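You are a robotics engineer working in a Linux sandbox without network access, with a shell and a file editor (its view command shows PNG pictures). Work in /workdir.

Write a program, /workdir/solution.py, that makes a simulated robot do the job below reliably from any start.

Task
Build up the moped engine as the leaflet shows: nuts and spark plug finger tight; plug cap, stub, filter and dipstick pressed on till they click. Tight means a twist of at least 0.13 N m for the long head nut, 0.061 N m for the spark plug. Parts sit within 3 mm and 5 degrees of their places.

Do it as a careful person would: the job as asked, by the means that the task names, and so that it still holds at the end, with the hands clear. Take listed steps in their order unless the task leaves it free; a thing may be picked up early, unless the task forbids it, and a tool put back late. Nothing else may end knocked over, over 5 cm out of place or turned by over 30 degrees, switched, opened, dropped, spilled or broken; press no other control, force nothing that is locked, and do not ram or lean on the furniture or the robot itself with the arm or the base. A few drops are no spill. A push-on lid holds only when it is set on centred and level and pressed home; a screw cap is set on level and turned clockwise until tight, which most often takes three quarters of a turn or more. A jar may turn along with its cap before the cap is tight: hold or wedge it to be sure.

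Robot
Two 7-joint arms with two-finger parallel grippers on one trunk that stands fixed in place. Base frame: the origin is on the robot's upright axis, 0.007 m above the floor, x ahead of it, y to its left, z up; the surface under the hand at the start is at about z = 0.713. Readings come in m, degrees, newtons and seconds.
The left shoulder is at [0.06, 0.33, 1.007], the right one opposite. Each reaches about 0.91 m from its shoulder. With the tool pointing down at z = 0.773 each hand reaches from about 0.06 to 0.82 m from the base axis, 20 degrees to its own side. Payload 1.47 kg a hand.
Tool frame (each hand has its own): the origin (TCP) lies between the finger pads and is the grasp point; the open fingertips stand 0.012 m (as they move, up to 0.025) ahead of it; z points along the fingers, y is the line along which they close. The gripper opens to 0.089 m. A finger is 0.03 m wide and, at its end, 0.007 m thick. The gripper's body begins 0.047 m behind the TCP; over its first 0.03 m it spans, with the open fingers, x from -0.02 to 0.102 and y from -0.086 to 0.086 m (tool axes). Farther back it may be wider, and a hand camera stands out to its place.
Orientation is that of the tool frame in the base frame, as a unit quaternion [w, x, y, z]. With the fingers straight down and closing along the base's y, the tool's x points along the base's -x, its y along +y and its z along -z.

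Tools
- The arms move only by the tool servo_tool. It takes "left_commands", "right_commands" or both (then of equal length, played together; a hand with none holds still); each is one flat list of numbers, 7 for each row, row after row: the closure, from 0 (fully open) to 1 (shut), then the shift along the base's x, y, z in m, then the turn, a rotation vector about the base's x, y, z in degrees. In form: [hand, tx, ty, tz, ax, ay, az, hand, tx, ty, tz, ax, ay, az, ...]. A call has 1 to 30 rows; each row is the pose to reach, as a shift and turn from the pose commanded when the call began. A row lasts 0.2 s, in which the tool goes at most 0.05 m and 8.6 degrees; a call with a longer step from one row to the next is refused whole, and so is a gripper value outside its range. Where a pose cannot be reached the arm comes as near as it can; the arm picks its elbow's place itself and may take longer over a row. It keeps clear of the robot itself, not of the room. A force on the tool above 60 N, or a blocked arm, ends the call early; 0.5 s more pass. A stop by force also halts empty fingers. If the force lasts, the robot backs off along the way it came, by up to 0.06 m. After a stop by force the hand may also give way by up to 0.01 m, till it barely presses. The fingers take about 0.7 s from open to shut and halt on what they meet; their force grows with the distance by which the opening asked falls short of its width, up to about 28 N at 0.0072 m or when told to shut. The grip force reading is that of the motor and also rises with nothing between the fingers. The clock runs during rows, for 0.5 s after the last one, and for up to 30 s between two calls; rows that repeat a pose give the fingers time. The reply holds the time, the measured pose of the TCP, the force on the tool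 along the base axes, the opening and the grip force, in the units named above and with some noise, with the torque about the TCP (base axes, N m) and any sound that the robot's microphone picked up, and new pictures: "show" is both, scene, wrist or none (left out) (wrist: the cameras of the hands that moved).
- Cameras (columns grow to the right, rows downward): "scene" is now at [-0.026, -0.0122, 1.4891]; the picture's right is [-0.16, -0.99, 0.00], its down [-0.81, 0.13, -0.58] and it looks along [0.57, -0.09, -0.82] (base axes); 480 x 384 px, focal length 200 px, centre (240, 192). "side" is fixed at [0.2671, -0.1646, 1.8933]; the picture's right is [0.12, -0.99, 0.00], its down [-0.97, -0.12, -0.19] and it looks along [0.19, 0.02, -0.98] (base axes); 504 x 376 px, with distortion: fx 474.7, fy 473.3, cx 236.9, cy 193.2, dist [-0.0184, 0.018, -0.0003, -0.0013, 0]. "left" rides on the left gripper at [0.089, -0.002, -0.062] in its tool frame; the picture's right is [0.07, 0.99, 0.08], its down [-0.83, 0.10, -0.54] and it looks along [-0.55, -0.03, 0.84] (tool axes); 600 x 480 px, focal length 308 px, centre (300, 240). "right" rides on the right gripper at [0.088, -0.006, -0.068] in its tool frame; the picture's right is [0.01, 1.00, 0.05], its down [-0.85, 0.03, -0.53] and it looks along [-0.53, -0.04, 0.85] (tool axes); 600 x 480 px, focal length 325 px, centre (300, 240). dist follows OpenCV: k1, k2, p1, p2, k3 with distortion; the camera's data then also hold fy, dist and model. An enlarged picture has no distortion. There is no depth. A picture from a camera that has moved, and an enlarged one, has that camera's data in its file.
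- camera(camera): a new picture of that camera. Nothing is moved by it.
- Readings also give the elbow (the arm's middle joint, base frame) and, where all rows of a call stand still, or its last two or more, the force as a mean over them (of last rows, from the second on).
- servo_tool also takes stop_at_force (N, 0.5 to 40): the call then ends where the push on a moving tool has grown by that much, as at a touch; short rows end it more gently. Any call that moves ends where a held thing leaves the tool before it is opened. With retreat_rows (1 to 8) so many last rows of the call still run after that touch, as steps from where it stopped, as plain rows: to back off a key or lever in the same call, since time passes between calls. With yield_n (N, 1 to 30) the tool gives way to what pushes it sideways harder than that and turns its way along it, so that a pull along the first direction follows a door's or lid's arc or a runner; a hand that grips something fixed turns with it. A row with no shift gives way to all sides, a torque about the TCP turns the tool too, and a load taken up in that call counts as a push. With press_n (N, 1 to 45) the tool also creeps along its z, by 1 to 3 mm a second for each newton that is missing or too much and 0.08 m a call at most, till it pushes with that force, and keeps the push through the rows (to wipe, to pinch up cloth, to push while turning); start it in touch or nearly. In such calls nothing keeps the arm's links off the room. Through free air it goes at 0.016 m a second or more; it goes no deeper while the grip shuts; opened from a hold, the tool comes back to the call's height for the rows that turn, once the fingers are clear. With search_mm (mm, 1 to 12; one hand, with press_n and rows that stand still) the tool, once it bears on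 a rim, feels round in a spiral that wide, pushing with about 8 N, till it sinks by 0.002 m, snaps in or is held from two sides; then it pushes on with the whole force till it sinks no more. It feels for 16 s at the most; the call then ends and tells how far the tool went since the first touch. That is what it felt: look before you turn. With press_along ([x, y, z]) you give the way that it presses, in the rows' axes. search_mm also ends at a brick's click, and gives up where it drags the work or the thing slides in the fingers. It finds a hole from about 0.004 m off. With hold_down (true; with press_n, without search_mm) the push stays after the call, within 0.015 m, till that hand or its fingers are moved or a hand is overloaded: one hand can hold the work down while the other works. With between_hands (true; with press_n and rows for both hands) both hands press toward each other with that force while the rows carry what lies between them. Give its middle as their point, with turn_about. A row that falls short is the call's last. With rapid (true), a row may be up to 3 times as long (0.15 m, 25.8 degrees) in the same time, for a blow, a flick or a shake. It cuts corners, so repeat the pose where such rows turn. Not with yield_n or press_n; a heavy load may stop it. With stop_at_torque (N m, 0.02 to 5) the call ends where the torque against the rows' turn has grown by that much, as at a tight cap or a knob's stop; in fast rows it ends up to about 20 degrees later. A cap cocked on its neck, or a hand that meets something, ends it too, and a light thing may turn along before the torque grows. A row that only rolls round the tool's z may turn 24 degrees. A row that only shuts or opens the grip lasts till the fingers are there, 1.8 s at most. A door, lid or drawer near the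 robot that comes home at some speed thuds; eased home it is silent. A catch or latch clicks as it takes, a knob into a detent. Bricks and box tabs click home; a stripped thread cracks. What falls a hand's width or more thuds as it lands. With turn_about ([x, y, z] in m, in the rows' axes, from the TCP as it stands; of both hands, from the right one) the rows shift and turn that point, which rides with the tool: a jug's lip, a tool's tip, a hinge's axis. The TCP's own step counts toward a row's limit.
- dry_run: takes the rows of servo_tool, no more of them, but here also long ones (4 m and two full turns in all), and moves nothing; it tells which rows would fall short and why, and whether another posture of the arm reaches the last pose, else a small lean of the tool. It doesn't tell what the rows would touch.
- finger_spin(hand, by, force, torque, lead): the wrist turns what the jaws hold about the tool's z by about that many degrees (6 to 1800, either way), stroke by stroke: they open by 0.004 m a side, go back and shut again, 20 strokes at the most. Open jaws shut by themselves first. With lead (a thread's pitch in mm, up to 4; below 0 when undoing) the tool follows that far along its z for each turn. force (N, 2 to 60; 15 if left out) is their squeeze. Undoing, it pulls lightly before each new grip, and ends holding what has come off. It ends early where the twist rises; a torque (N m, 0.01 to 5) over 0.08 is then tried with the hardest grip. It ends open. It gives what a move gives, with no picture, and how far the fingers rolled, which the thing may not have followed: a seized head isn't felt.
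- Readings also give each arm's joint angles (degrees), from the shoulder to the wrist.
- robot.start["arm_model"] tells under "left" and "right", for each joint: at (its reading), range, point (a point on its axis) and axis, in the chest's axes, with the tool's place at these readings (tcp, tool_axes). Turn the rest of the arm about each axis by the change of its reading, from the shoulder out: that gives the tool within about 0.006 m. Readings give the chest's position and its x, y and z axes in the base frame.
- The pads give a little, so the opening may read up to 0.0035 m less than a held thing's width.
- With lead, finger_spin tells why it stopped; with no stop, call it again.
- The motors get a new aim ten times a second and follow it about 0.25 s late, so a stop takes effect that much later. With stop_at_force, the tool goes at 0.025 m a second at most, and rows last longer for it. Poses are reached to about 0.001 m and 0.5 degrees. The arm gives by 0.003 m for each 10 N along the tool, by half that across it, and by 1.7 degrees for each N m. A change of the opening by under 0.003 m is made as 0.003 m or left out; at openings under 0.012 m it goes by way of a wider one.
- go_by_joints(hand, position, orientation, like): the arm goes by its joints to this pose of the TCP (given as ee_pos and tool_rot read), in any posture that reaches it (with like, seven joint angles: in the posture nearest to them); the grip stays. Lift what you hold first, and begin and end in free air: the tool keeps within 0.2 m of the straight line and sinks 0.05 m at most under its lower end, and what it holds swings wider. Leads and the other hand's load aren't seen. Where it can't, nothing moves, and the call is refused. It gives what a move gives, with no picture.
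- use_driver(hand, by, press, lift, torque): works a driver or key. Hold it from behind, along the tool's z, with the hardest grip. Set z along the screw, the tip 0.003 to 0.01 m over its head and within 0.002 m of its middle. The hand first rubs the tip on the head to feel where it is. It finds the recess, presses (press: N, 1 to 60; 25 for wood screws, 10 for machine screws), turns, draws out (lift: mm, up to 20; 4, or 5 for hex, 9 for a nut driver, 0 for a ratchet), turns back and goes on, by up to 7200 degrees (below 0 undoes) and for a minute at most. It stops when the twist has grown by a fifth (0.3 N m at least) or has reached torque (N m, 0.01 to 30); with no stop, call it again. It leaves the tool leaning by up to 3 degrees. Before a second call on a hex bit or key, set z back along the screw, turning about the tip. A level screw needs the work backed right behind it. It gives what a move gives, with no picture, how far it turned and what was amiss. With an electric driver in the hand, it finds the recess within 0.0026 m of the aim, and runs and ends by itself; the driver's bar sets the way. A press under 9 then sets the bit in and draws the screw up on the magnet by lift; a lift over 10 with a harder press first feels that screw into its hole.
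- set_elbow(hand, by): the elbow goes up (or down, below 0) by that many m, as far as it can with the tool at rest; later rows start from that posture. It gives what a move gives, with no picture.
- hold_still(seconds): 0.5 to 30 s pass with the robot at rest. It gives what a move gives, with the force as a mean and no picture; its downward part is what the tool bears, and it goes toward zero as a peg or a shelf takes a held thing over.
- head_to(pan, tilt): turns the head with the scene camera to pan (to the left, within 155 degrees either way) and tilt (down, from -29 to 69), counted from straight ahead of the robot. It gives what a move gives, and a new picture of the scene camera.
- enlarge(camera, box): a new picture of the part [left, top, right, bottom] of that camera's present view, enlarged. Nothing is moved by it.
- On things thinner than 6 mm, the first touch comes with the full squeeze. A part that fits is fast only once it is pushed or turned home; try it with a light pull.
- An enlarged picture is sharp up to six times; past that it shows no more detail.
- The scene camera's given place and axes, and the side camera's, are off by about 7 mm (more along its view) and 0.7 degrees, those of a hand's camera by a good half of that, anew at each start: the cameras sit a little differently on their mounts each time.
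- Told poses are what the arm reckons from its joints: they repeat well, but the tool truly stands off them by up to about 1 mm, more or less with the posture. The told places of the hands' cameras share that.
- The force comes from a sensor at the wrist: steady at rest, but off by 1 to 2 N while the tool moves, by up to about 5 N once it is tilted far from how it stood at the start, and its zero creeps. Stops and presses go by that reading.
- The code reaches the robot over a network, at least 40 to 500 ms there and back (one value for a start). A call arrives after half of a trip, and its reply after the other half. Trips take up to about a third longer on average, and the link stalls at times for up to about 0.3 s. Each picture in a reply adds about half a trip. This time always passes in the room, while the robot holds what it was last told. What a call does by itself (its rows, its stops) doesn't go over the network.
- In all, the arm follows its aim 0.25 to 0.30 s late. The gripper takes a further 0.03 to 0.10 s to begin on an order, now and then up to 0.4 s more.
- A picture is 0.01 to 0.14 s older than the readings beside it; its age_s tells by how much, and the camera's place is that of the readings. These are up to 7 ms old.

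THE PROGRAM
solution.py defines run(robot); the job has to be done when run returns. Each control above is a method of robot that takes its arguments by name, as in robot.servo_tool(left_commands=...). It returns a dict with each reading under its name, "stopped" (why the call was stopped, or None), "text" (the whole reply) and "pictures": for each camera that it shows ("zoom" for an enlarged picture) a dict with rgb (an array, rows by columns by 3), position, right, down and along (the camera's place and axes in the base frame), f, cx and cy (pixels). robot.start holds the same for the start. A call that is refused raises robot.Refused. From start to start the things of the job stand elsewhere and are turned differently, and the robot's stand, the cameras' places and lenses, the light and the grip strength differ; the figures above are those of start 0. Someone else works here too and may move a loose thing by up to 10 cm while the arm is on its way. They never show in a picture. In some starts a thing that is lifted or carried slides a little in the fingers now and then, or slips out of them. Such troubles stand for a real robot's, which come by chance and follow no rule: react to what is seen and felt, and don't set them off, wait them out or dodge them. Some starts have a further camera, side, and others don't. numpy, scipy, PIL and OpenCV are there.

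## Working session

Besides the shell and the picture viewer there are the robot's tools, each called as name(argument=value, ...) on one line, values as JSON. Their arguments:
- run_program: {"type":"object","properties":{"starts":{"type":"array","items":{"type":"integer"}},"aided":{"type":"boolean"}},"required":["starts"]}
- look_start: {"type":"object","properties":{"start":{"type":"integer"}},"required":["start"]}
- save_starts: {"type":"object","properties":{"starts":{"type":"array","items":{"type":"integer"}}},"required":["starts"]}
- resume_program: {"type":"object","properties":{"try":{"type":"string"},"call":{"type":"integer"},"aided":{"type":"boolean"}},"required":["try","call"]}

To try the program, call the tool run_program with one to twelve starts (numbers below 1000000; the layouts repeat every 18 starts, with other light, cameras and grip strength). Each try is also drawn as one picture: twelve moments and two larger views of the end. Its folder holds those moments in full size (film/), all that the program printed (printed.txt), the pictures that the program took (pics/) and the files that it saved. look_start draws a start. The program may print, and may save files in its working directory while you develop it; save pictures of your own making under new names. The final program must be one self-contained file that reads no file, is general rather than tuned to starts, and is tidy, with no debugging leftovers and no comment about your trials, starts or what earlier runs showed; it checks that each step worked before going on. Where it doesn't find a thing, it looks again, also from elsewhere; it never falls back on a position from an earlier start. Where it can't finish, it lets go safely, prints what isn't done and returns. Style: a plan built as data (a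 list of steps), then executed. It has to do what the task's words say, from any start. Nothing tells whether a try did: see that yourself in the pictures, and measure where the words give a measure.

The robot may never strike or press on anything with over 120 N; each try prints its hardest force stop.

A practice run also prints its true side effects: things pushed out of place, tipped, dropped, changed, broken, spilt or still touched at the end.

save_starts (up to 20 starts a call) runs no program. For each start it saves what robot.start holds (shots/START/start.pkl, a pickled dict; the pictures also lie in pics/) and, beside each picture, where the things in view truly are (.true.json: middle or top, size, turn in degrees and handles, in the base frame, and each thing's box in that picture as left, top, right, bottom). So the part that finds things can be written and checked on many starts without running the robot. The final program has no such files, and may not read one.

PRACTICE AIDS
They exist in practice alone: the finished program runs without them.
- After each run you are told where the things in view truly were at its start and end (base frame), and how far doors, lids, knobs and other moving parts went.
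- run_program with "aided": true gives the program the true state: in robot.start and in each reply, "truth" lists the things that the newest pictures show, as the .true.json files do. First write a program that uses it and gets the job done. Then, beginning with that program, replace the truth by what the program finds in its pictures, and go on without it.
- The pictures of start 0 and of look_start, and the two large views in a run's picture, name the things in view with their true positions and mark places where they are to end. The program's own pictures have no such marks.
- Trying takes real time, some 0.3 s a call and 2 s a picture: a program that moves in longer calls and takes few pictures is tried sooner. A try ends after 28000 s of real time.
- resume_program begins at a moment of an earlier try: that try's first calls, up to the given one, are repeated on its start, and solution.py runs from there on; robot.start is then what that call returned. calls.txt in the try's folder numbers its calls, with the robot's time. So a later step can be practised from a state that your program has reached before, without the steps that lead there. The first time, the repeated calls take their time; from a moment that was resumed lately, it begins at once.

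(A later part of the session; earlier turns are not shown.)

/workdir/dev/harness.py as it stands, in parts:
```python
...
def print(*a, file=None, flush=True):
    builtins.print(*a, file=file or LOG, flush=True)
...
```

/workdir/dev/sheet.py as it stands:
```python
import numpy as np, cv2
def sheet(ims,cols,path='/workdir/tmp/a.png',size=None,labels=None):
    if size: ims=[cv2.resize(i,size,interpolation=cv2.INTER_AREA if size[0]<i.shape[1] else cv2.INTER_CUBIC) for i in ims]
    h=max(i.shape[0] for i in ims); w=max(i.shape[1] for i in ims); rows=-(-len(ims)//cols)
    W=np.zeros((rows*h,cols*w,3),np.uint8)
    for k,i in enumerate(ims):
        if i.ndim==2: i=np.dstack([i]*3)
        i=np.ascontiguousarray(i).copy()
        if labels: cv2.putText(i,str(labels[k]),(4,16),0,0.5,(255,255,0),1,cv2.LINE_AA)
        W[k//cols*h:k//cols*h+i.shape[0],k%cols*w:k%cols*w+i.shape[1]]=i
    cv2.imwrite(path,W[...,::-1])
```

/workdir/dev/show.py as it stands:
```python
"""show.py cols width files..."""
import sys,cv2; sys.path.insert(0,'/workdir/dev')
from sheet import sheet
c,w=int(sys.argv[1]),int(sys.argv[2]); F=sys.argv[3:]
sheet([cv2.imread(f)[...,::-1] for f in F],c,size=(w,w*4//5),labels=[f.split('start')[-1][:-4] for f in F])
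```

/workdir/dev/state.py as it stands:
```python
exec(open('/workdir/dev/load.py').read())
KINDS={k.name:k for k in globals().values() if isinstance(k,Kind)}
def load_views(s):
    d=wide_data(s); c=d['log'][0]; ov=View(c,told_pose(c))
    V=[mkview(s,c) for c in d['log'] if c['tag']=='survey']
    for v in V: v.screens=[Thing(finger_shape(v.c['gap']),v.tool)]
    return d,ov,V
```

run_program(starts=[139,140,141,142,143,144,151,154])

```text
start 139: the program ran to its end; ended at 1955 s after 782 calls; force stops 0; side effects: none; picture: runs/060_start139/film.png
truly, at the start (base frame, m): base gasket middle [0.372, 0.223, 0.734], turned 50.0 degrees; finned cylinder barrel middle [0.678, 0.012, 0.75], turned -70.0 degrees; copper head gasket middle [0.362, 0.117, 0.734], turned 79.0 degrees; cylinder head middle [0.563, 0.297, 0.733], turned -51.0 degrees; thick washer middle [0.428, -0.157, 0.735], turned -114.0 degrees; thick washer middle [0.43, -0.2, 0.735], turned 87.0 degrees; thick washer middle [0.434, -0.245, 0.735], turned 113.0 degrees; thick washer middle [0.435, -0.291, 0.735], turned 89.0 degrees; long head nut middle [0.533, 0.157, 0.724], turned 10.0 degrees; long head nut middle [0.372, 0.003, 0.724], turned -59.0 degrees; long head nut middle [0.58, -0.123, 0.724], turned -127.0 degrees; long head nut middle [0.495, -0.163, 0.724], turned 138.0 degrees; spark plug middle [0.704, -0.1, 0.726], turned -67.0 degrees; spark plug cap middle [0.428, -0.027, 0.728], turned 131.0 degrees; intake stub middle [0.615, -0.414, 0.732], turned -46.0 degrees; air filter middle [0.526, -0.45, 0.74], turned -2.0 degrees
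truly, at the end (base frame, m): base gasket middle [0.552, 0.059, 0.815], turned 95.0 degrees; finned cylinder barrel middle [0.551, 0.058, 0.847], turned -86.0 degrees; copper head gasket middle [0.552, 0.058, 0.88], turned 95.0 degrees; cylinder head middle [0.552, 0.058, 0.896], turned -85.0 degrees; thick washer middle [0.575, 0.038, 0.904], turned -75.0 degrees; thick washer middle [0.528, 0.08, 0.904], turned 104.0 degrees; thick washer middle [0.532, 0.033, 0.904], turned 14.0 degrees; long head nut middle [0.574, 0.038, 0.918], turned 58.0 degrees; long head nut middle [0.57, 0.084, 0.918], turned 162.0 degrees; long head nut middle [0.528, 0.08, 0.918], turned 167.0 degrees; long head nut middle [0.532, 0.034, 0.918], turned -22.0 degrees; spark plug middle [0.552, 0.058, 0.922], turned 87.0 degrees; spark plug cap middle [0.552, 0.058, 0.958], turned -174.0 degrees; intake stub middle [0.559, -0.024, 0.809], turned -60.0 degrees; air filter middle [0.559, -0.024, 0.836], turned -22.0 degrees; oil dipstick middle [0.564, -0.076, 0.799], turned -73.0 degrees
Setback: the head nut is not on its seat.
Setback: the head nut is not on its seat.
Setback: the head nut is not on its seat.
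Setback: the head nut is not on its seat.
The engine is built up.

start 140: the program ran to its end; ended at 2275 s after 749 calls; force stops 0; side effects: none; picture: runs/060_start140/film.png
truly, at the start (base frame, m): base gasket middle [0.443, 0.157, 0.728], turned 63.0 degrees; finned cylinder barrel middle [0.384, 0.432, 0.744], turned -21.0 degrees; copper head gasket middle [0.467, 0.254, 0.728], turned 80.0 degrees; cylinder head middle [0.545, 0.335, 0.727], turned -7.0 degrees; thick washer middle [0.402, -0.2, 0.729], turned 96.0 degrees; thick washer middle [0.393, -0.245, 0.729], turned 67.0 degrees; thick washer middle [0.382, -0.289, 0.729], turned -121.0 degrees; thick washer middle [0.373, -0.336, 0.729], turned 94.0 degrees; long head nut middle [0.47, -0.285, 0.718], turned 136.0 degrees; long head nut middle [0.434, -0.323, 0.718], turned 175.0 degrees; long head nut middle [0.395, -0.067, 0.718], turned 17.0 degrees; long head nut middle [0.461, -0.209, 0.718], turned -136.0 degrees; spark plug middle [0.743, -0.413, 0.72], turned 104.0 degrees; spark plug cap middle [0.56, -0.371, 0.721], turned -83.0 degrees; intake stub middle [0.615, -0.088, 0.731], turned -172.0 degrees; air filter middle [0.452, -0.417, 0.734], turned -77.0 degrees
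truly, at the end (base frame, m): base gasket middle [0.546, 0.048, 0.813], turned 93.0 degrees; finned cylinder barrel middle [0.546, 0.049, 0.847], turned 94.0 degrees; copper head gasket middle [0.546, 0.049, 0.881], turned 94.0 degrees; cylinder head middle [0.545, 0.05, 0.898], turned -87.0 degrees; thick washer middle [0.525, 0.024, 0.906], turned 112.0 degrees; thick washer middle [0.565, 0.075, 0.906], turned 126.0 degrees; thick washer middle [0.521, 0.071, 0.906], turned 150.0 degrees; thick washer middle [0.568, 0.025, 0.906], turned 4.0 degrees; long head nut middle [0.525, 0.023, 0.921], turned 57.0 degrees; long head nut middle [0.569, 0.026, 0.921], turned 106.0 degrees; long head nut middle [0.522, 0.071, 0.921], turned 90.0 degrees; long head nut middle [0.566, 0.074, 0.921], turned 24.0 degrees; spark plug middle [0.545, 0.05, 0.925], turned -108.0 degrees; spark plug cap middle [0.545, 0.05, 0.962], turned -176.0 degrees; intake stub middle [0.551, -0.038, 0.806], turned 68.0 degrees; air filter middle [0.551, -0.038, 0.835], turned -117.0 degrees
Setback: the intake stub does not go on.
The engine is built up.

start 141: the program ran to its end; ended at 2963 s after 1035 calls; force stops 0; side effects: none; picture: runs/060_start141/film.png
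truly, at the start (base frame, m): base gasket middle [0.356, 0.233, 0.729], turned 102.0 degrees; finned cylinder barrel middle [0.486, 0.143, 0.747], turned 137.0 degrees; copper head gasket middle [0.368, 0.143, 0.729], turned -89.0 degrees; cylinder head middle [0.61, 0.269, 0.729], turned 134.0 degrees; thick washer middle [0.373, -0.265, 0.731], turned 85.0 degrees; thick washer middle [0.359, -0.31, 0.731], turned 54.0 degrees; thick washer middle [0.348, -0.356, 0.731], turned 85.0 degrees; thick washer middle [0.334, -0.4, 0.731], turned -93.0 degrees; long head nut middle [0.634, -0.353, 0.72], turned 88.0 degrees; long head nut middle [0.348, -0.077, 0.72], turned 10.0 degrees; long head nut middle [0.343, -0.143, 0.72], turned 92.0 degrees; long head nut middle [0.282, -0.354, 0.72], turned 36.0 degrees; spark plug middle [0.256, -0.456, 0.721], turned 46.0 degrees; spark plug cap middle [0.586, -0.248, 0.723], turned -98.0 degrees; intake stub middle [0.562, -0.522, 0.728], turned 51.0 degrees; air filter middle [0.659, -0.105, 0.736], turned -117.0 degrees
truly, at the end (base frame, m): base gasket middle [0.499, -0.032, 0.815], turned 86.0 degrees; finned cylinder barrel middle [0.498, -0.032, 0.85], turned 86.0 degrees; copper head gasket middle [0.498, -0.032, 0.884], turned -94.0 degrees; cylinder head middle [0.498, -0.034, 0.901], turned -94.0 degrees; thick washer middle [0.522, -0.009, 0.909], turned 142.0 degrees; thick washer middle [0.478, -0.007, 0.909], turned 110.0 degrees; thick washer middle [0.475, -0.056, 0.909], turned -28.0 degrees; thick washer middle [0.519, -0.059, 0.909], turned 52.0 degrees; long head nut middle [0.52, -0.058, 0.924], turned -127.0 degrees; long head nut middle [0.478, -0.007, 0.924], turned -50.0 degrees; long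 head nut middle [0.523, -0.009, 0.924], turned -112.0 degrees; long head nut middle [0.475, -0.055, 0.924], turned -86.0 degrees; spark plug middle [0.498, -0.034, 0.928], turned -105.0 degrees; spark plug cap middle [0.498, -0.034, 0.966], turned -64.0 degrees; intake stub middle [0.493, -0.119, 0.809], turned 53.0 degrees; air filter middle [0.493, -0.119, 0.838], turned 73.0 degrees
Setback: the washer slipped out.
Setback: the fingers did not get the washer.
Setback: the fingers did not get the washer.
Setback: the fingers did not get the washer.
Setback: the fingers did not get the washer.
Setback: the fingers did not get the washer.
Setback: the left arm found no way.
Setback: the left arm found no way.
Setback: the fingers did not get the washer.
Setback: the head nut is not tight.
The engine is built up.

start 142: the program ran to its end; ended at 2493 s after 786 calls; force stops 0; side effects: none; picture: runs/060_start142/film.png
truly, at the start (base frame, m): base gasket middle [0.395, -0.255, 0.744], turned -107.0 degrees; finned cylinder barrel middle [0.362, 0.022, 0.759], turned 54.0 degrees; copper head gasket middle [0.379, -0.369, 0.744], turned 72.0 degrees; cylinder head middle [0.602, 0.297, 0.743], turned -138.0 degrees; thick washer middle [0.436, 0.299, 0.745], turned -54.0 degrees; thick washer middle [0.455, 0.261, 0.745], turned 106.0 degrees; thick washer middle [0.474, 0.22, 0.745], turned 97.0 degrees; thick washer middle [0.491, 0.182, 0.745], turned 98.0 degrees; long head nut middle [0.409, -0.091, 0.735], turned 17.0 degrees; long head nut middle [0.407, -0.163, 0.735], turned -9.0 degrees; long head nut middle [0.337, -0.17, 0.735], turned 46.0 degrees; long head nut middle [0.581, -0.256, 0.735], turned -159.0 degrees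; spark plug middle [0.631, -0.287, 0.736], turned -166.0 degrees; spark plug cap middle [0.654, -0.113, 0.738], turned 109.0 degrees; intake stub middle [0.459, -0.533, 0.742], turned 83.0 degrees; air filter middle [0.623, -0.002, 0.75], turned -136.0 degrees
truly, at the end (base frame, m): base gasket middle [0.521, -0.001, 0.822], turned -85.0 degrees; finned cylinder barrel middle [0.521, 0.0, 0.854], turned 96.0 degrees; copper head gasket middle [0.52, 0.0, 0.885], turned -84.0 degrees; cylinder head middle [0.52, 0.0, 0.9], turned 96.0 degrees; thick washer middle [0.539, 0.023, 0.908], turned -143.0 degrees; thick washer middle [0.542, -0.021, 0.908], turned 152.0 degrees; thick washer middle [0.502, -0.025, 0.908], turned 141.0 degrees; thick washer middle [0.498, 0.02, 0.908], turned 122.0 degrees; long head nut middle [0.542, -0.021, 0.922], turned 132.0 degrees; long head nut middle [0.502, -0.025, 0.922], turned -143.0 degrees; long head nut middle [0.538, 0.023, 0.922], turned -32.0 degrees; long head nut middle [0.498, 0.019, 0.922], turned -91.0 degrees; spark plug middle [0.52, 0.0, 0.926], turned -1.0 degrees; spark plug cap middle [0.52, 0.0, 0.96], turned 77.0 degrees; intake stub middle [0.527, -0.08, 0.816], turned 108.0 degrees; air filter middle [0.527, -0.08, 0.843], turned -151.0 degrees
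Setback: the fingers did not get the head nut.
The engine is built up.

start 143: the program ran to its end; ended at 2074 s after 803 calls; force stops 0; side effects: none; picture: runs/060_start143/film.png
truly, at the start (base frame, m): base gasket middle [0.304, 0.164, 0.738], turned 97.0 degrees; finned cylinder barrel middle [0.441, -0.262, 0.757], turned -90.0 degrees; copper head gasket middle [0.315, 0.064, 0.738], turned -82.0 degrees; cylinder head middle [0.452, 0.315, 0.739], turned 67.0 degrees; thick washer middle [0.324, -0.316, 0.741], turned -97.0 degrees; thick washer middle [0.331, -0.364, 0.741], turned -60.0 degrees; thick washer middle [0.337, -0.413, 0.741], turned 101.0 degrees; thick washer middle [0.343, -0.46, 0.741], turned -84.0 degrees; long head nut middle [0.32, -0.242, 0.729], turned -118.0 degrees; long head nut middle [0.601, -0.302, 0.729], turned -176.0 degrees; long head nut middle [0.507, -0.52, 0.729], turned -16.0 degrees; long head nut middle [0.379, -0.23, 0.729], turned 23.0 degrees; spark plug middle [0.54, 0.198, 0.763], turned -136.0 degrees; spark plug cap middle [0.501, -0.291, 0.732], turned 79.0 degrees; intake stub middle [0.608, -0.517, 0.737], turned -103.0 degrees; air filter middle [0.561, -0.24, 0.746], turned -13.0 degrees
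truly, at the end (base frame, m): base gasket middle [0.446, -0.012, 0.828], turned 90.0 degrees; finned cylinder barrel middle [0.445, -0.012, 0.864], turned -90.0 degrees; copper head gasket middle [0.445, -0.011, 0.899], turned -90.0 degrees; cylinder head middle [0.446, -0.012, 0.917], turned -89.0 degrees; thick washer middle [0.42, 0.013, 0.925], turned -2.0 degrees; thick washer middle [0.467, 0.013, 0.925], turned 80.0 degrees; thick washer middle [0.468, -0.038, 0.925], turned -126.0 degrees; thick washer middle [0.421, -0.038, 0.925], turned -16.0 degrees; long head nut middle [0.468, -0.038, 0.941], turned -166.0 degrees; long head nut middle [0.421, 0.013, 0.941], turned 55.0 degrees; long head nut middle [0.468, 0.013, 0.941], turned 53.0 degrees; long head nut middle [0.421, -0.038, 0.941], turned 86.0 degrees; spark plug middle [0.446, -0.012, 0.946], turned -85.0 degrees; spark plug cap middle [0.446, -0.012, 0.985], turned -45.0 degrees; intake stub middle [0.445, -0.103, 0.822], turned -31.0 degrees; air filter middle [0.445, -0.103, 0.852], turned -167.0 degrees
Setback: the right arm has no free way.
The engine is built up.

start 144: the program ran to its end; ended at 2031 s after 743 calls; force stops 0; side effects: none; picture: runs/060_start144/film.png
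truly, at the start (base frame, m): base gasket middle [0.379, 0.221, 0.729], turned 72.0 degrees; finned cylinder barrel middle [0.395, -0.002, 0.747], turned 68.0 degrees; copper head gasket middle [0.362, 0.108, 0.729], turned -100.0 degrees; cylinder head middle [0.551, 0.169, 0.73], turned 130.0 degrees; thick washer middle [0.354, -0.354, 0.732], turned -71.0 degrees; thick washer middle [0.358, -0.401, 0.732], turned -102.0 degrees; thick washer middle [0.36, -0.449, 0.732], turned -68.0 degrees; thick washer middle [0.362, -0.497, 0.732], turned -72.0 degrees; long head nut middle [0.501, -0.26, 0.72], turned 113.0 degrees; long head nut middle [0.423, -0.149, 0.72], turned -57.0 degrees; long head nut middle [0.657, -0.553, 0.72], turned -27.0 degrees; long head nut middle [0.395, -0.22, 0.72], turned -37.0 degrees; spark plug middle [0.539, -0.506, 0.722], turned 178.0 degrees; spark plug cap middle [0.346, -0.248, 0.724], turned 56.0 degrees; intake stub middle [0.69, -0.128, 0.728], turned -50.0 degrees; air filter middle [0.626, -0.27, 0.737], turned 147.0 degrees
truly, at the end (base frame, m): base gasket middle [0.539, -0.061, 0.818], turned 87.0 degrees; finned cylinder barrel middle [0.539, -0.061, 0.853], turned 87.0 degrees; copper head gasket middle [0.539, -0.061, 0.888], turned -93.0 degrees; cylinder head middle [0.539, -0.061, 0.906], turned 87.0 degrees; thick washer middle [0.562, -0.037, 0.914], turned 145.0 degrees; thick washer middle [0.515, -0.085, 0.914], turned -143.0 degrees; thick washer middle [0.561, -0.087, 0.914], turned -104.0 degrees; thick washer middle [0.517, -0.035, 0.914], turned -54.0 degrees; long head nut middle [0.517, -0.035, 0.93], turned 128.0 degrees; long head nut middle [0.561, -0.086, 0.93], turned -174.0 degrees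; long head nut middle [0.563, -0.036, 0.93], turned 150.0 degrees; long head nut middle [0.515, -0.085, 0.93], turned -146.0 degrees; spark plug middle [0.539, -0.061, 0.934], turned 142.0 degrees; spark plug cap middle [0.539, -0.061, 0.973], turned -62.0 degrees; intake stub middle [0.535, -0.15, 0.812], turned -23.0 degrees; air filter middle [0.535, -0.15, 0.841], turned 119.0 degrees
Setback: the cylinder barrel slipped out.
The engine is built up.

start 151: the program ran to its end; ended at 1937 s after 713 calls; force stops 0; side effects: none; picture: runs/060_start151/film.png
truly, at the start (base frame, m): base gasket middle [0.468, 0.23, 0.745], turned -87.0 degrees; finned cylinder barrel middle [0.69, 0.031, 0.763], turned -176.0 degrees; copper head gasket middle [0.475, 0.121, 0.745], turned -87.0 degrees; cylinder head middle [0.697, 0.196, 0.745], turned -115.0 degrees; thick washer middle [0.457, -0.168, 0.747], turned -90.0 degrees; thick washer middle [0.456, -0.215, 0.747], turned -90.0 degrees; thick washer middle [0.456, -0.263, 0.747], turned -90.0 degrees; thick washer middle [0.456, -0.31, 0.747], turned -90.0 degrees; long head nut middle [0.741, -0.345, 0.735], turned -143.0 degrees; long head nut middle [0.444, -0.103, 0.735], turned 160.0 degrees; long head nut middle [0.398, -0.072, 0.735], turned 152.0 degrees; long head nut middle [0.495, -0.109, 0.735], turned -60.0 degrees; spark plug middle [0.644, -0.275, 0.737], turned -51.0 degrees; spark plug cap middle [0.483, -0.001, 0.739], turned 43.0 degrees; intake stub middle [0.432, -0.532, 0.744], turned -79.0 degrees; air filter middle [0.584, -0.527, 0.752], turned -124.0 degrees
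truly, at the end (base frame, m): base gasket middle [0.576, -0.027, 0.832], turned -89.0 degrees; finned cylinder barrel middle [0.576, -0.027, 0.867], turned 91.0 degrees; copper head gasket middle [0.575, -0.026, 0.902], turned 91.0 degrees; cylinder head middle [0.577, -0.027, 0.919], turned 91.0 degrees; thick washer middle [0.553, -0.001, 0.927], turned -141.0 degrees; long head nut middle [0.599, -0.05, 0.943], turned 176.0 degrees; long head nut middle [0.552, -0.002, 0.943], turned -175.0 degrees; long head nut middle [0.554, -0.051, 0.943], turned 35.0 degrees; long head nut middle [0.598, -0.001, 0.943], turned 167.0 degrees; spark plug middle [0.577, -0.027, 0.947], turned 121.0 degrees; spark plug cap middle [0.577, -0.027, 0.985], turned 81.0 degrees; intake stub middle [0.578, -0.114, 0.826], turned -74.0 degrees; air filter middle [0.578, -0.114, 0.856], turned -142.0 degrees; oil dipstick middle [0.579, -0.17, 0.816], turned -55.0 degrees
Setback: the copper head gasket slipped out.
The engine is built up.

start 154: the program ran to its end; ended at 1872 s after 662 calls; force stops 0; side effects: none; picture: runs/060_start154/film.png
truly, at the start (base frame, m): base gasket middle [0.442, 0.165, 0.736], turned -48.0 degrees; finned cylinder barrel middle [0.7, 0.463, 0.75], turned -159.0 degrees; copper head gasket middle [0.418, 0.268, 0.736], turned -90.0 degrees; cylinder head middle [0.665, 0.283, 0.734], turned 6.0 degrees; thick washer middle [0.475, -0.198, 0.736], turned 66.0 degrees; thick washer middle [0.477, -0.241, 0.736], turned -101.0 degrees; thick washer middle [0.48, -0.284, 0.736], turned -104.0 degrees; thick washer middle [0.481, -0.328, 0.736], turned 106.0 degrees; long head nut middle [0.458, 0.076, 0.725],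 turned 89.0 degrees; long head nut middle [0.544, -0.104, 0.725], turned -151.0 degrees; long head nut middle [0.72, 0.093, 0.725], turned 18.0 degrees; long head nut middle [0.777, -0.373, 0.725], turned -97.0 degrees; spark plug middle [0.738, -0.182, 0.727], turned 88.0 degrees; spark plug cap middle [0.531, -0.292, 0.729], turned 141.0 degrees; intake stub middle [0.77, -0.091, 0.733], turned -79.0 degrees; air filter middle [0.483, -0.033, 0.741], turned -37.0 degrees
truly, at the end (base frame, m): base gasket middle [0.629, 0.033, 0.814], turned -85.0 degrees; finned cylinder barrel middle [0.629, 0.033, 0.846], turned 95.0 degrees; copper head gasket middle [0.629, 0.033, 0.877], turned -85.0 degrees; cylinder head middle [0.627, 0.033, 0.893], turned -86.0 degrees; thick washer middle [0.647, 0.057, 0.901], turned 38.0 degrees; thick washer middle [0.65, 0.012, 0.901], turned -149.0 degrees; thick washer middle [0.605, 0.053, 0.901], turned 133.0 degrees; thick washer middle [0.609, 0.008, 0.901], turned 72.0 degrees; long head nut middle [0.61, 0.009, 0.915], turned 19.0 degrees; long head nut middle [0.651, 0.012, 0.915], turned -79.0 degrees; long head nut middle [0.606, 0.053, 0.915], turned 39.0 degrees; long head nut middle [0.647, 0.057, 0.915], turned 100.0 degrees; spark plug middle [0.627, 0.033, 0.919], turned -74.0 degrees; spark plug cap middle [0.627, 0.033, 0.953], turned -149.0 degrees; intake stub middle [0.635, -0.048, 0.808], turned -39.0 degrees; air filter middle [0.635, -0.048, 0.835], turned -79.0 degrees
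Setback: the fingers did not get the dipstick.
The engine is built up.
```

```bash
cd /workdir; ls -d runs/059* 2>/dev/null; F=""; for s in 139 140 141 142 143 144 151 154; do F="$F $(ls runs/060_start$s/pics/*zoom.png | sort -V | tail -1)"; done; python dev/show.py 4 480 $F; cat src/80_plan.py
```

```text
# ---------------------------------------------------------------- the plan (mm in the engine's frame)

# How a part is held: at which heights, how wide it is there, how far the fingertips reach past that,
# how far the hand may lean, how hard it may push (N), how far it is turned from the part's sides (degrees),
# and how far it may be off the part's middle.
Hold = namedtuple("Hold", "heights width depth lean push skew offsets", defaults=[8, 0, [0]])

# A part is slid down the studs by level fingers, so far open along the engine and across it.
Slide = namedtuple("Slide", "gaps")

# A part is pushed down the studs by the fingertips, that far apart, on its top, which lies at that height.
Push = namedtuple("Push", "height gap")

# A part is screwed with the fingertips at that height on it, on a thread of that pitch, up to that twist (N m).
Screw = namedtuple("Screw", "height pitch torque")

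# A part is pressed on its top, which lies at that height, till it clicks.
Press = namedtuple("Press", "height")

# seat: where the part ends; mouth: the height at which it meets what it goes onto;
# loose: how far above its seat it is guided well enough to be let go; fasten: what is done to it then.
Step = namedtuple("Step", "kind hold seat mouth loose fasten", defaults=[None])

PLAN = [
    Step(BASE_GASKET, Hold([0.75], 58, 5, 30), (0, 0, DECK), STUD_TOP, 60, Slide((52, 56.5))),
    Step(BARREL, Hold([58], 60, 8, 30, 16), (0, 0, 101.5), STUD_TOP, 2, Push(66, 44)),
    Step(HEAD_GASKET, Hold([0.75], 58, 4, 20), (0, 0, 167.5), STUD_TOP, 9, Push(1.5, 44)),
    Step(HEAD, Hold([14], 60, 7, 30), (0, 0, 169), STUD_TOP, 2, Push(22, 20)),
    *(Step(WASHER, Hold([2], 15.3, 3, 10), (*stud, 191), STUD_TOP, 12) for stud in STUDS),
    *(Step(NUT, Hold([16, 20], 15, 7, 55), (*stud, 195), STUD_TOP, 8, Screw(11, 1, 0.2)) for stud in STUDS),
    Step(PLUG, Hold([48, 54], 12, 7, 55), (0, 0, 179), 191, 7, Screw(46, 1.25, 0.12)),
    Step(CAP, Hold([18, 24], 20.4, 9, 55), (0, 0, 228), 238, 4, Press(44)),
    Step(STUB, Hold([16], 36, 4, 30), (*INTAKE, 80.4), CASE_TOP, 4, Press(29)),
    Step(DIPSTICK, Hold([40, 46], 21.2, 8, 55), (*OIL_HOLE, 60), CASE_TOP, 10, Press(49)),
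    Step(FILTER, Hold([34], 43.8, 9, 30), (*INTAKE, 99.8), 109.4, 4, Press(46)),
]

# Tool poses from which the left hand surveys the table, as x, y, z, yaw and lean; the right hand mirrors them.
SURVEY = [(0.36, 0.42, 1.05, 180, 35), (0.6, 0.42, 1.05, 180, 35), (0.66, 0.12, 1.08, 180, 38),
          (0.38, 0.1, 1.05, 180, 28), (0.5, 0.2, 1.05, 100, 10), (0.45, 0.24, 1.08, 20, 5),
          (0.5, 0.22, 1.05, 260, 0), (0.58, 0.03, 1.08, 230, 20)]
```

View /workdir/tmp/a.png

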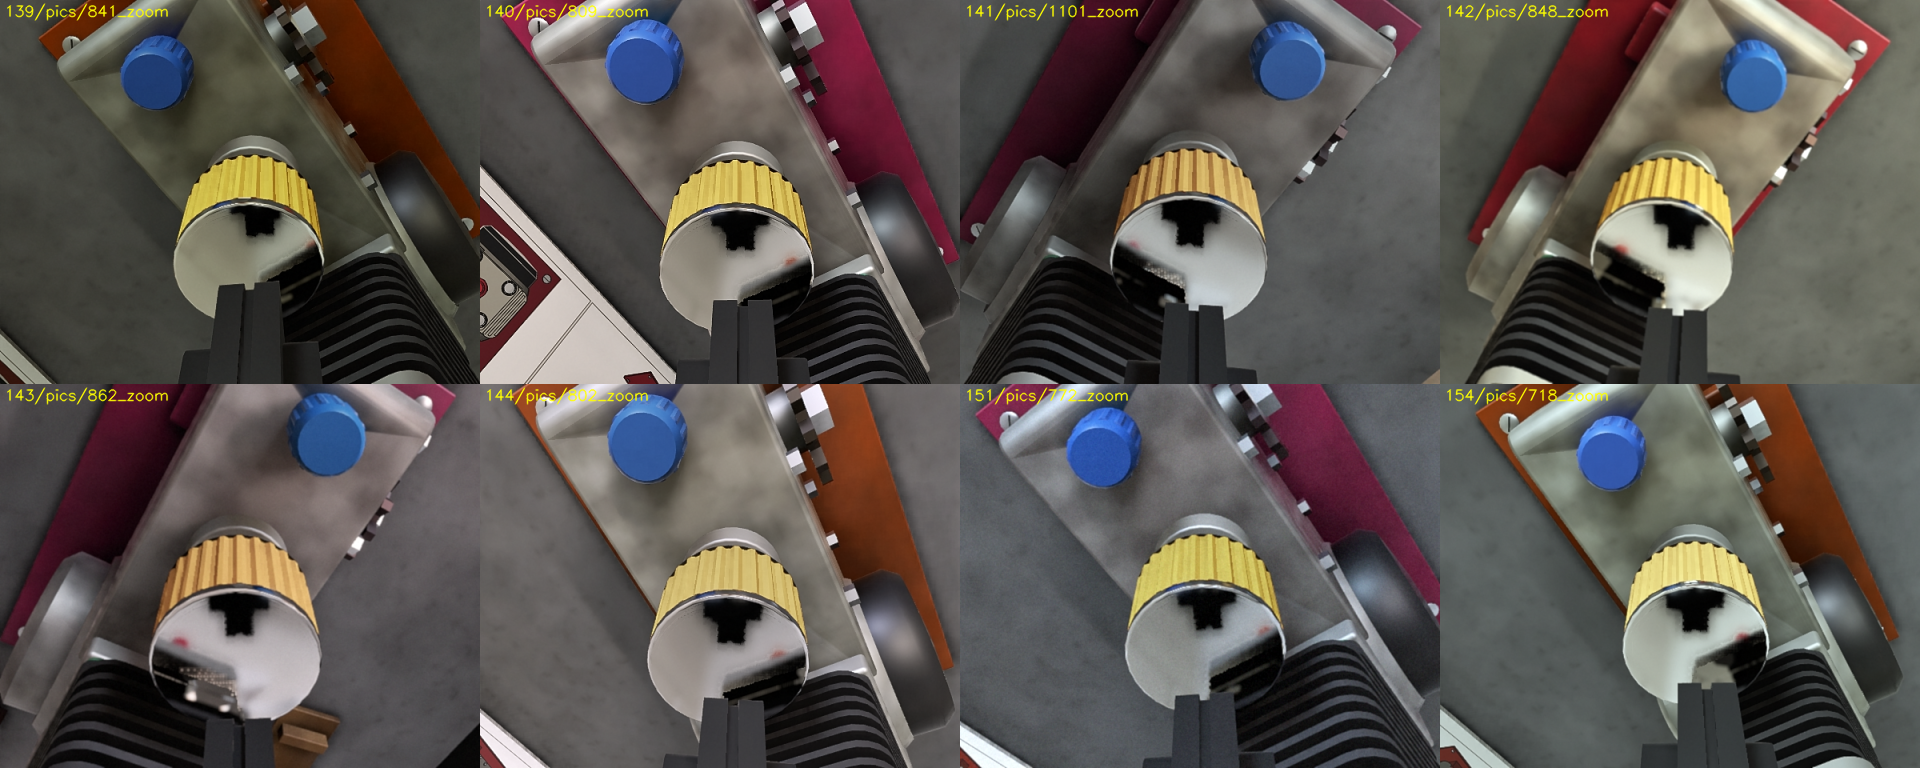

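```bash
cd /workdir && cat dev/t_leaf.py | head -20; cat > tmp/t7.py <<'E'
import pickle,glob,cv2,numpy as np
ims=[]
for r in sorted(glob.glob('/workdir/runs/009_*')+glob.glob('/workdir/runs/010_*'),key=lambda r:int(r.split('start')[1])):
    try: d=pickle.load(open(r+'/log.pkl','rb'))
    except Exception as e: print(r,e); continue
    p=[x for x in d['log'] if x['tag']=='leaflet'][0]; ims.append(p['rgb']); print(r[-7:],p['rgb'].shape,end=' ')
    cv2.imwrite(f'/workdir/tmp/leaf_{r.split("start")[1]}.png',p['rgb'][...,::-1])
E
python tmp/t7.py; python dev/show.py 2 960 tmp/leaf_18.png tmp/leaf_19.png tmp/leaf_25.png tmp/leaf_35.png; ls -d runs/*/ | head -0; grep -l leaf runs/*/solution.py | head -0; cat dev/m_leaf.py
```

```text
exec(open('/workdir/dev/state.py').read())
ims=[]
for s in range(18,36):
    d,ov,V=load_views(s); b=pickle.load(open(f'/workdir/data/bench_{s}.pkl','rb')); L=b.leaflet
    sz=L.shape.radius/Shape(**LEAFLET).radius
    T=L.pose@turn(Y,25)
    yy,zz=np.meshgrid(np.linspace(210,-210,400),np.linspace(280,0,266))
    P=apply(T,np.stack([-1.5+0*yy,yy,zz],-1)*sz)
    out=sample(ov.rgb,ov.project(P)).copy(); bestw=np.zeros(P.shape[:2])
    for v in V:
        px=v.project(P); ok=((px>2)&(px<v.size-2)).all(-1)&(sample(v.cover(v.screens),px)==0)&((P-v.eye)@v.camera[:3,2]>0.02)
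        w=ok*abs(unit(P-v.eye)@T[:3,0])/norm(P-v.eye,axis=-1)**2
        m=w>bestw; out[m]=sample(v.rgb,px)[m]; bestw[m]=w[m]
    ims.append(np.clip(out*(230/np.percentile(out,85)),0,255).astype('u1'))
sheet(ims,5,size=(320,213),labels=[str(s) for s in range(18,36)])
/workdir/runs/009_start18 [Errno 2] No such file or directory: '/workdir/runs/009_start18/log.pkl'
/workdir/runs/009_start19 [Errno 2] No such file or directory: '/workdir/runs/009_start19/log.pkl'
/workdir/runs/009_start20 [Errno 2] No such file or directory: '/workdir/runs/009_start20/log.pkl'
/workdir/runs/009_start21 [Errno 2] No such file or directory: '/workdir/runs/009_start21/log.pkl'
/workdir/runs/009_start22 [Errno 2] No such file or directory: '/workdir/runs/009_start22/log.pkl'
/workdir/runs/009_start23 [Errno 2] No such file or directory: '/workdir/runs/009_start23/log.pkl'
/workdir/runs/009_start24 [Errno 2] No such file or directory: '/workdir/runs/009_start24/log.pkl'
/workdir/runs/009_start25 [Errno 2] No such file or directory: '/workdir/runs/009_start25/log.pkl'
/workdir/runs/009_start26 [Errno 2] No such file or directory: '/workdir/runs/009_start26/log.pkl'
/workdir/runs/009_start27 [Errno 2] No such file or directory: '/workdir/runs/009_start27/log.pkl'
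/workdir/runs/009_start28 [Errno 2] No such file or directory: '/workdir/runs/009_start28/log.pkl'
/workdir/runs/009_start29 [Errno 2] No such file or directory: '/workdir/runs/009_start29/log.pkl'
/workdir/runs/010_start30 [Errno 2] No such file or directory: '/workdir/runs/010_start30/log.pkl'
/workdir/runs/010_start31 [Errno 2] No such file or directory: '/workdir/runs/010_start31/log.pkl'
/workdir/runs/010_start32 [Errno 2] No such file or directory: '/workdir/runs/010_start32/log.pkl'
/workdir/runs/010_start33 [Errno 2] No such file or directory: '/workdir/runs/010_start33/log.pkl'
/workdir/runs/010_start34 [Errno 2] No such file or directory: '/workdir/runs/010_start34/log.pkl'
/workdir/runs/010_start35 [Errno 2] No such file or directory: '/workdir/runs/010_start35/log.pkl'
def run(robot):
    job=begin(robot); v=job.overview(); b=job.bench
    px=v.project(apply(b.leaflet.pose,b.leaflet.shape.corners[:8])); lo,hi=px.min(0)-2,px.max(0)+2
    pic=robot.enlarge(camera='scene',box=[*lo,*hi])['pictures']['zoom']; cv2.imwrite('leaf0.png',pic['rgb'][...,::-1])
    c=apply(b.leaflet.pose,b.leaflet.shape.corners[:8]); mid=c.mean(0)
    poses=[shift(mid)@hand_pose(yaw,lean)@shift(-0.02,0,-d) for d in (0.25,0.3,0.35) for lean in (60,75,90) for yaw in (160,180,200)]
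    arm=job.go([[T] for T in poses],FULL_GAP)[0]
    cv2.imwrite('leaf1.png',arm.look(c).rgb[...,::-1])
    ax=b.leaflet.pose[:3,:3]@turn(Y,25)[:3,:3]
    for k,(y,z) in enumerate([(0.105,0.06),(-0.105,0.06),(0.105,-0.06),(-0.105,-0.06)]):
        cv2.imwrite(f'leaf{k+2}.png',arm.look(mid+np.array([[0,y+a,z+e] for a in(-.11,.11) for e in(-.08,.08)])@ax.T).rgb[...,::-1])[ WARN:0@0.005] global loadsave.cpp:275 findDecoder imread_('tmp/leaf_18.png'): can't open/read file: check file path/integrity
Traceback (most recent call last):
  File "/workdir/dev/show.py", line 5, in <module>
    sheet([cv2.imread(f)[...,::-1] for f in F],c,size=(w,w*4//5),labels=[f.split('start')[-1][:-4] for f in F])
           ~~~~~~~~~~~~~^^^^^^^^^^
TypeError: 'NoneType' object is not subscriptable
```

View /workdir/tmp/a.png

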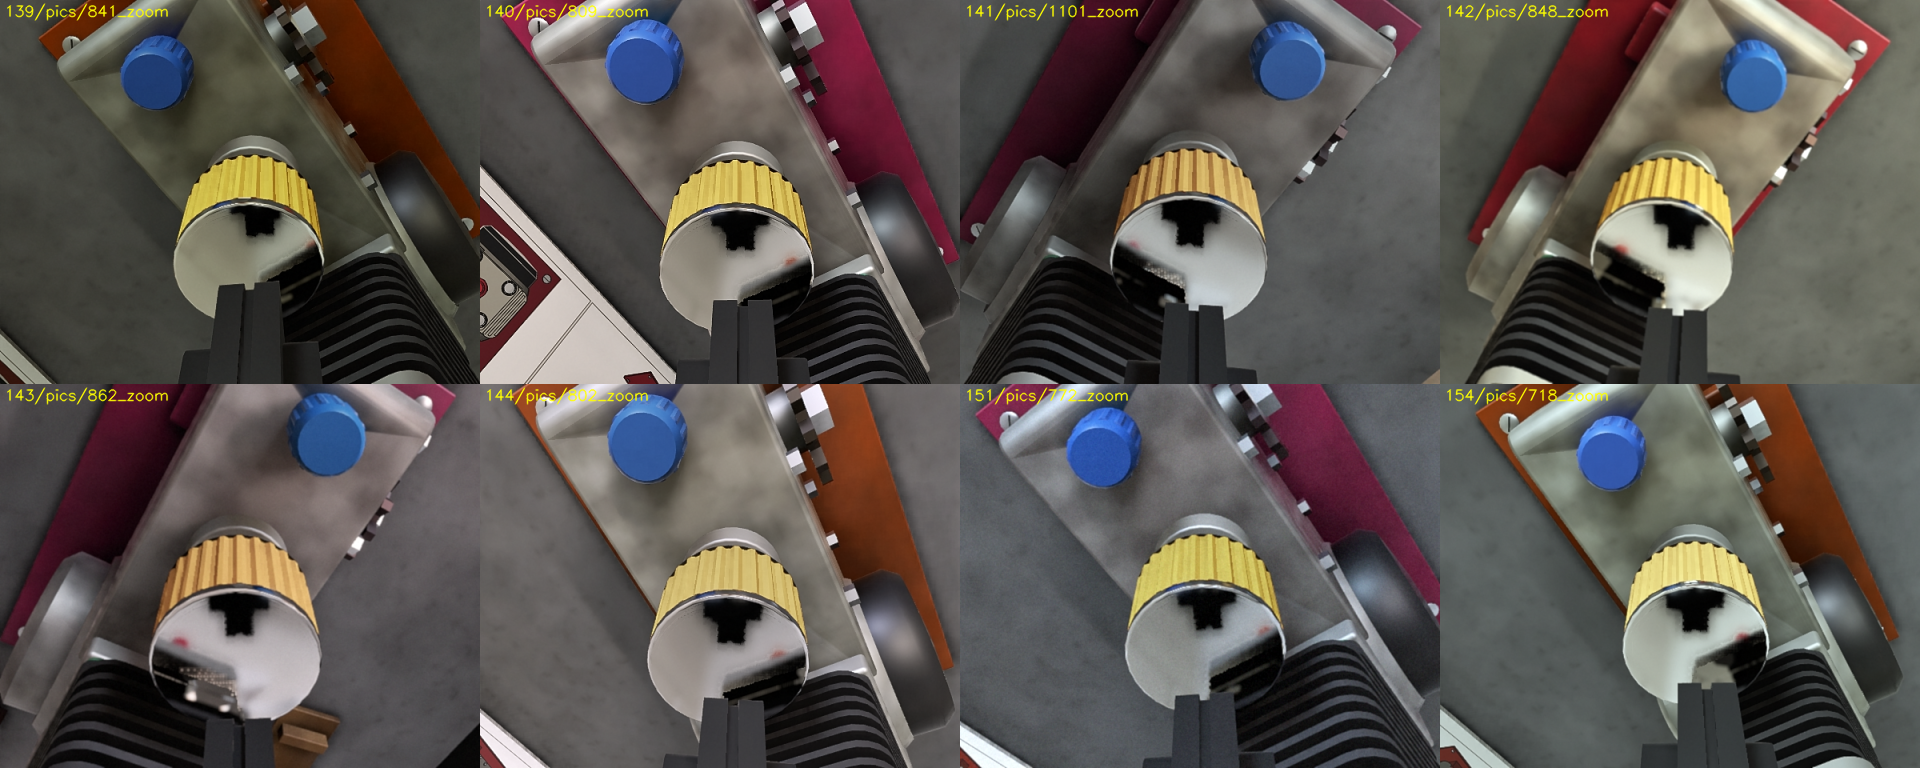

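```bash
cd /workdir && ls runs/*/leaf*.png; D=$(dirname $(ls runs/*/leaf1.png | head -1)); python dev/show.py 2 800 $D/leaf2.png $D/leaf3.png $D/leaf4.png $D/leaf5.png
```

```text
runs/039_start105/leaf0.png
runs/039_start105/leaf1.png
runs/039_start105/leaf2.png
runs/039_start105/leaf3.png
runs/039_start105/leaf4.png
runs/039_start105/leaf5.png
```

View /workdir/tmp/a.png

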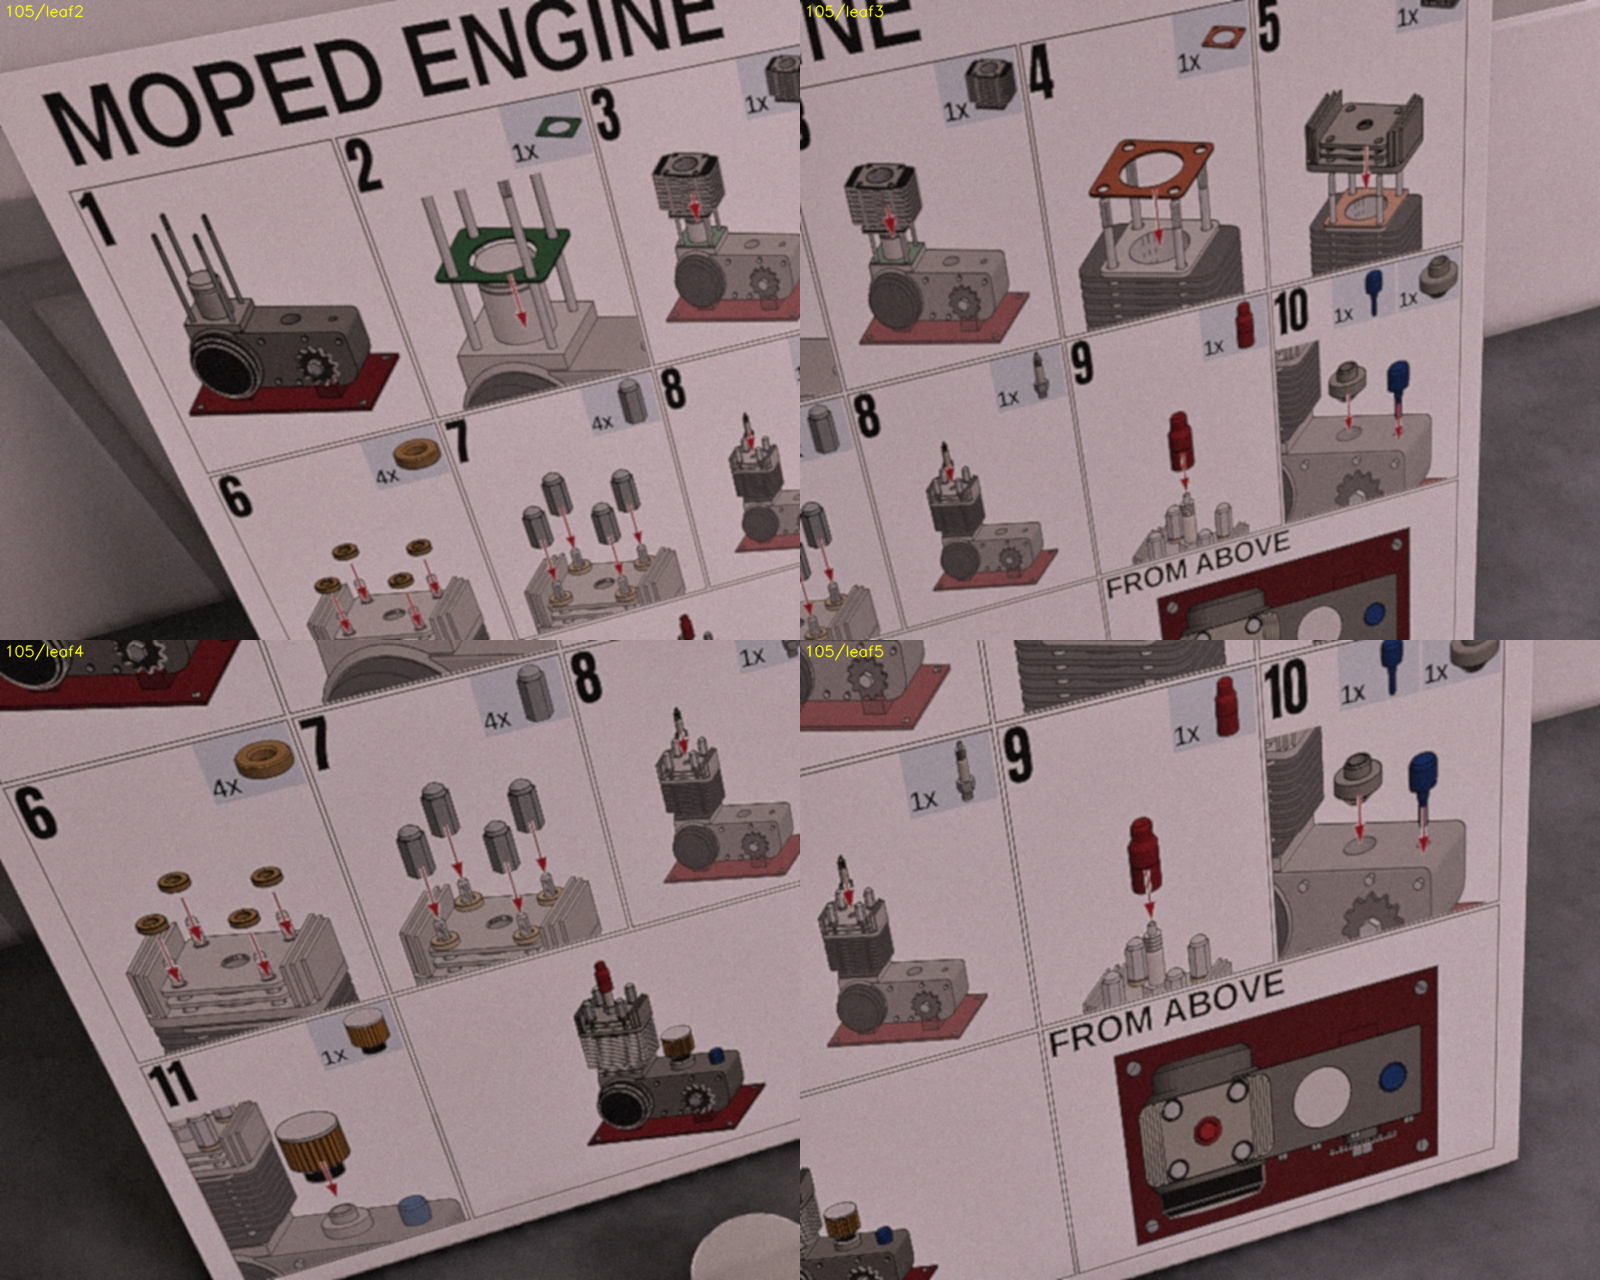

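```bash
cd /workdir && F=""; for s in 139 140 141 142 143 144 151 154; do F="$F $(ls runs/060_start$s/pics/*right.png | sort -V | sed -n 7p)"; done; python dev/show.py 4 480 $F; for s in 139 141; do ls runs/060_start$s/pics | grep png | sort -V | sed 's/.png//; s/_zoom//' | tr '\n' ' '; echo; done
```

```text
000_left 000_right 000_scene 000_side 001_scene 006_scene 011_right 015_right 017_right 019_right 022_right 024_right 027_right 029_right 036_left 040_left 042_left 045_left 047_left 050_left 053_left 055_left 069 073 082 083 088 098_right 100_right 113 121 125 134 135 140 145 150 154 158 166 167 172 177 182 186 189 197 198 203 208 213 217 220 229 230 234 237 241 244 253 254 258 261 265 269 277 278 282 287 291 295 304 305 309 312 316 320 328 330 336 341 351 352 356 363 372 376 381 388 392 398 401 410 411 416 423 432 436 442 455 456 461 467 476 480 483 490 494 500 504 516 517 521 524 525 529 535 538 541 544 548 551 556_left 559_left 563_right 567 570 573 581 584 590 593 596 605 606 610 614 615 619 627 635 639 643 650 653 659 664 673 674 678 681 682 686 692 701 705 708 716 717 721 728 739 743 747 755 756 760 765 774 777 780 788 789 793 799 805 809 812 820 821 825 830 841 
000_left 000_right 000_scene 000_side 001_scene 005_scene 010_right 014_right 016_right 019_right 021_right 024_right 027_right 029_right 037_left 041_left 044_left 046_left 049_left 051_left 054_left 056_left 070 074 084 085 090 100_left 103_left 119 125 131 140 141 146 153 158 162 165 174 175 180 185 190 194 197 205 206 211 216 220 225 228 237 238 242 245 249 254 267 268 273 276 280 283 292 293 297 300 304 309 325 328 332_right 336_left 339_left 343 346 351 354 357 368_right 371_right 373_right 375_right 377_right 380_right 383_right 390_left 394_left 396_left 398_left 400_left 402_left 404_left 406_left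 412 417 420 423 426_right 429_right 432_right 437 440 444 448 452 459 462 465 468 472_right 476_left 479_left 484 488 492 496 500 504 508 512 515 518 521 530 533 537 547 550 553 566_right 569_right 571_right 573_right 575_right 577_right 579_right 581_right 587_left 591_left 593_left 596_left 598_left 600_left 602_left 604_left 608 611 614 618 637 640 643 646 665 668 671 674 677_right 680_right 683_right 686 689 693 696 699 705 708 711 714 717_right 720_right 723_right 727 730 733 742 743 747 750 754 758 765 769 775 778 786 787 791 797 808 815 819 824 833 834 838 844 852 856 860 870 871 875 881 889 893 896 905 906 910 917 925 928 932 942 943 947 954 961 965 969 978 979 983 990 996 1000 1003 1011 1012 1016 1021 1032 1036 1039 1048 1049 1053 1058 1069 1072 1075 1083 1084 1088 1093 1101 
```

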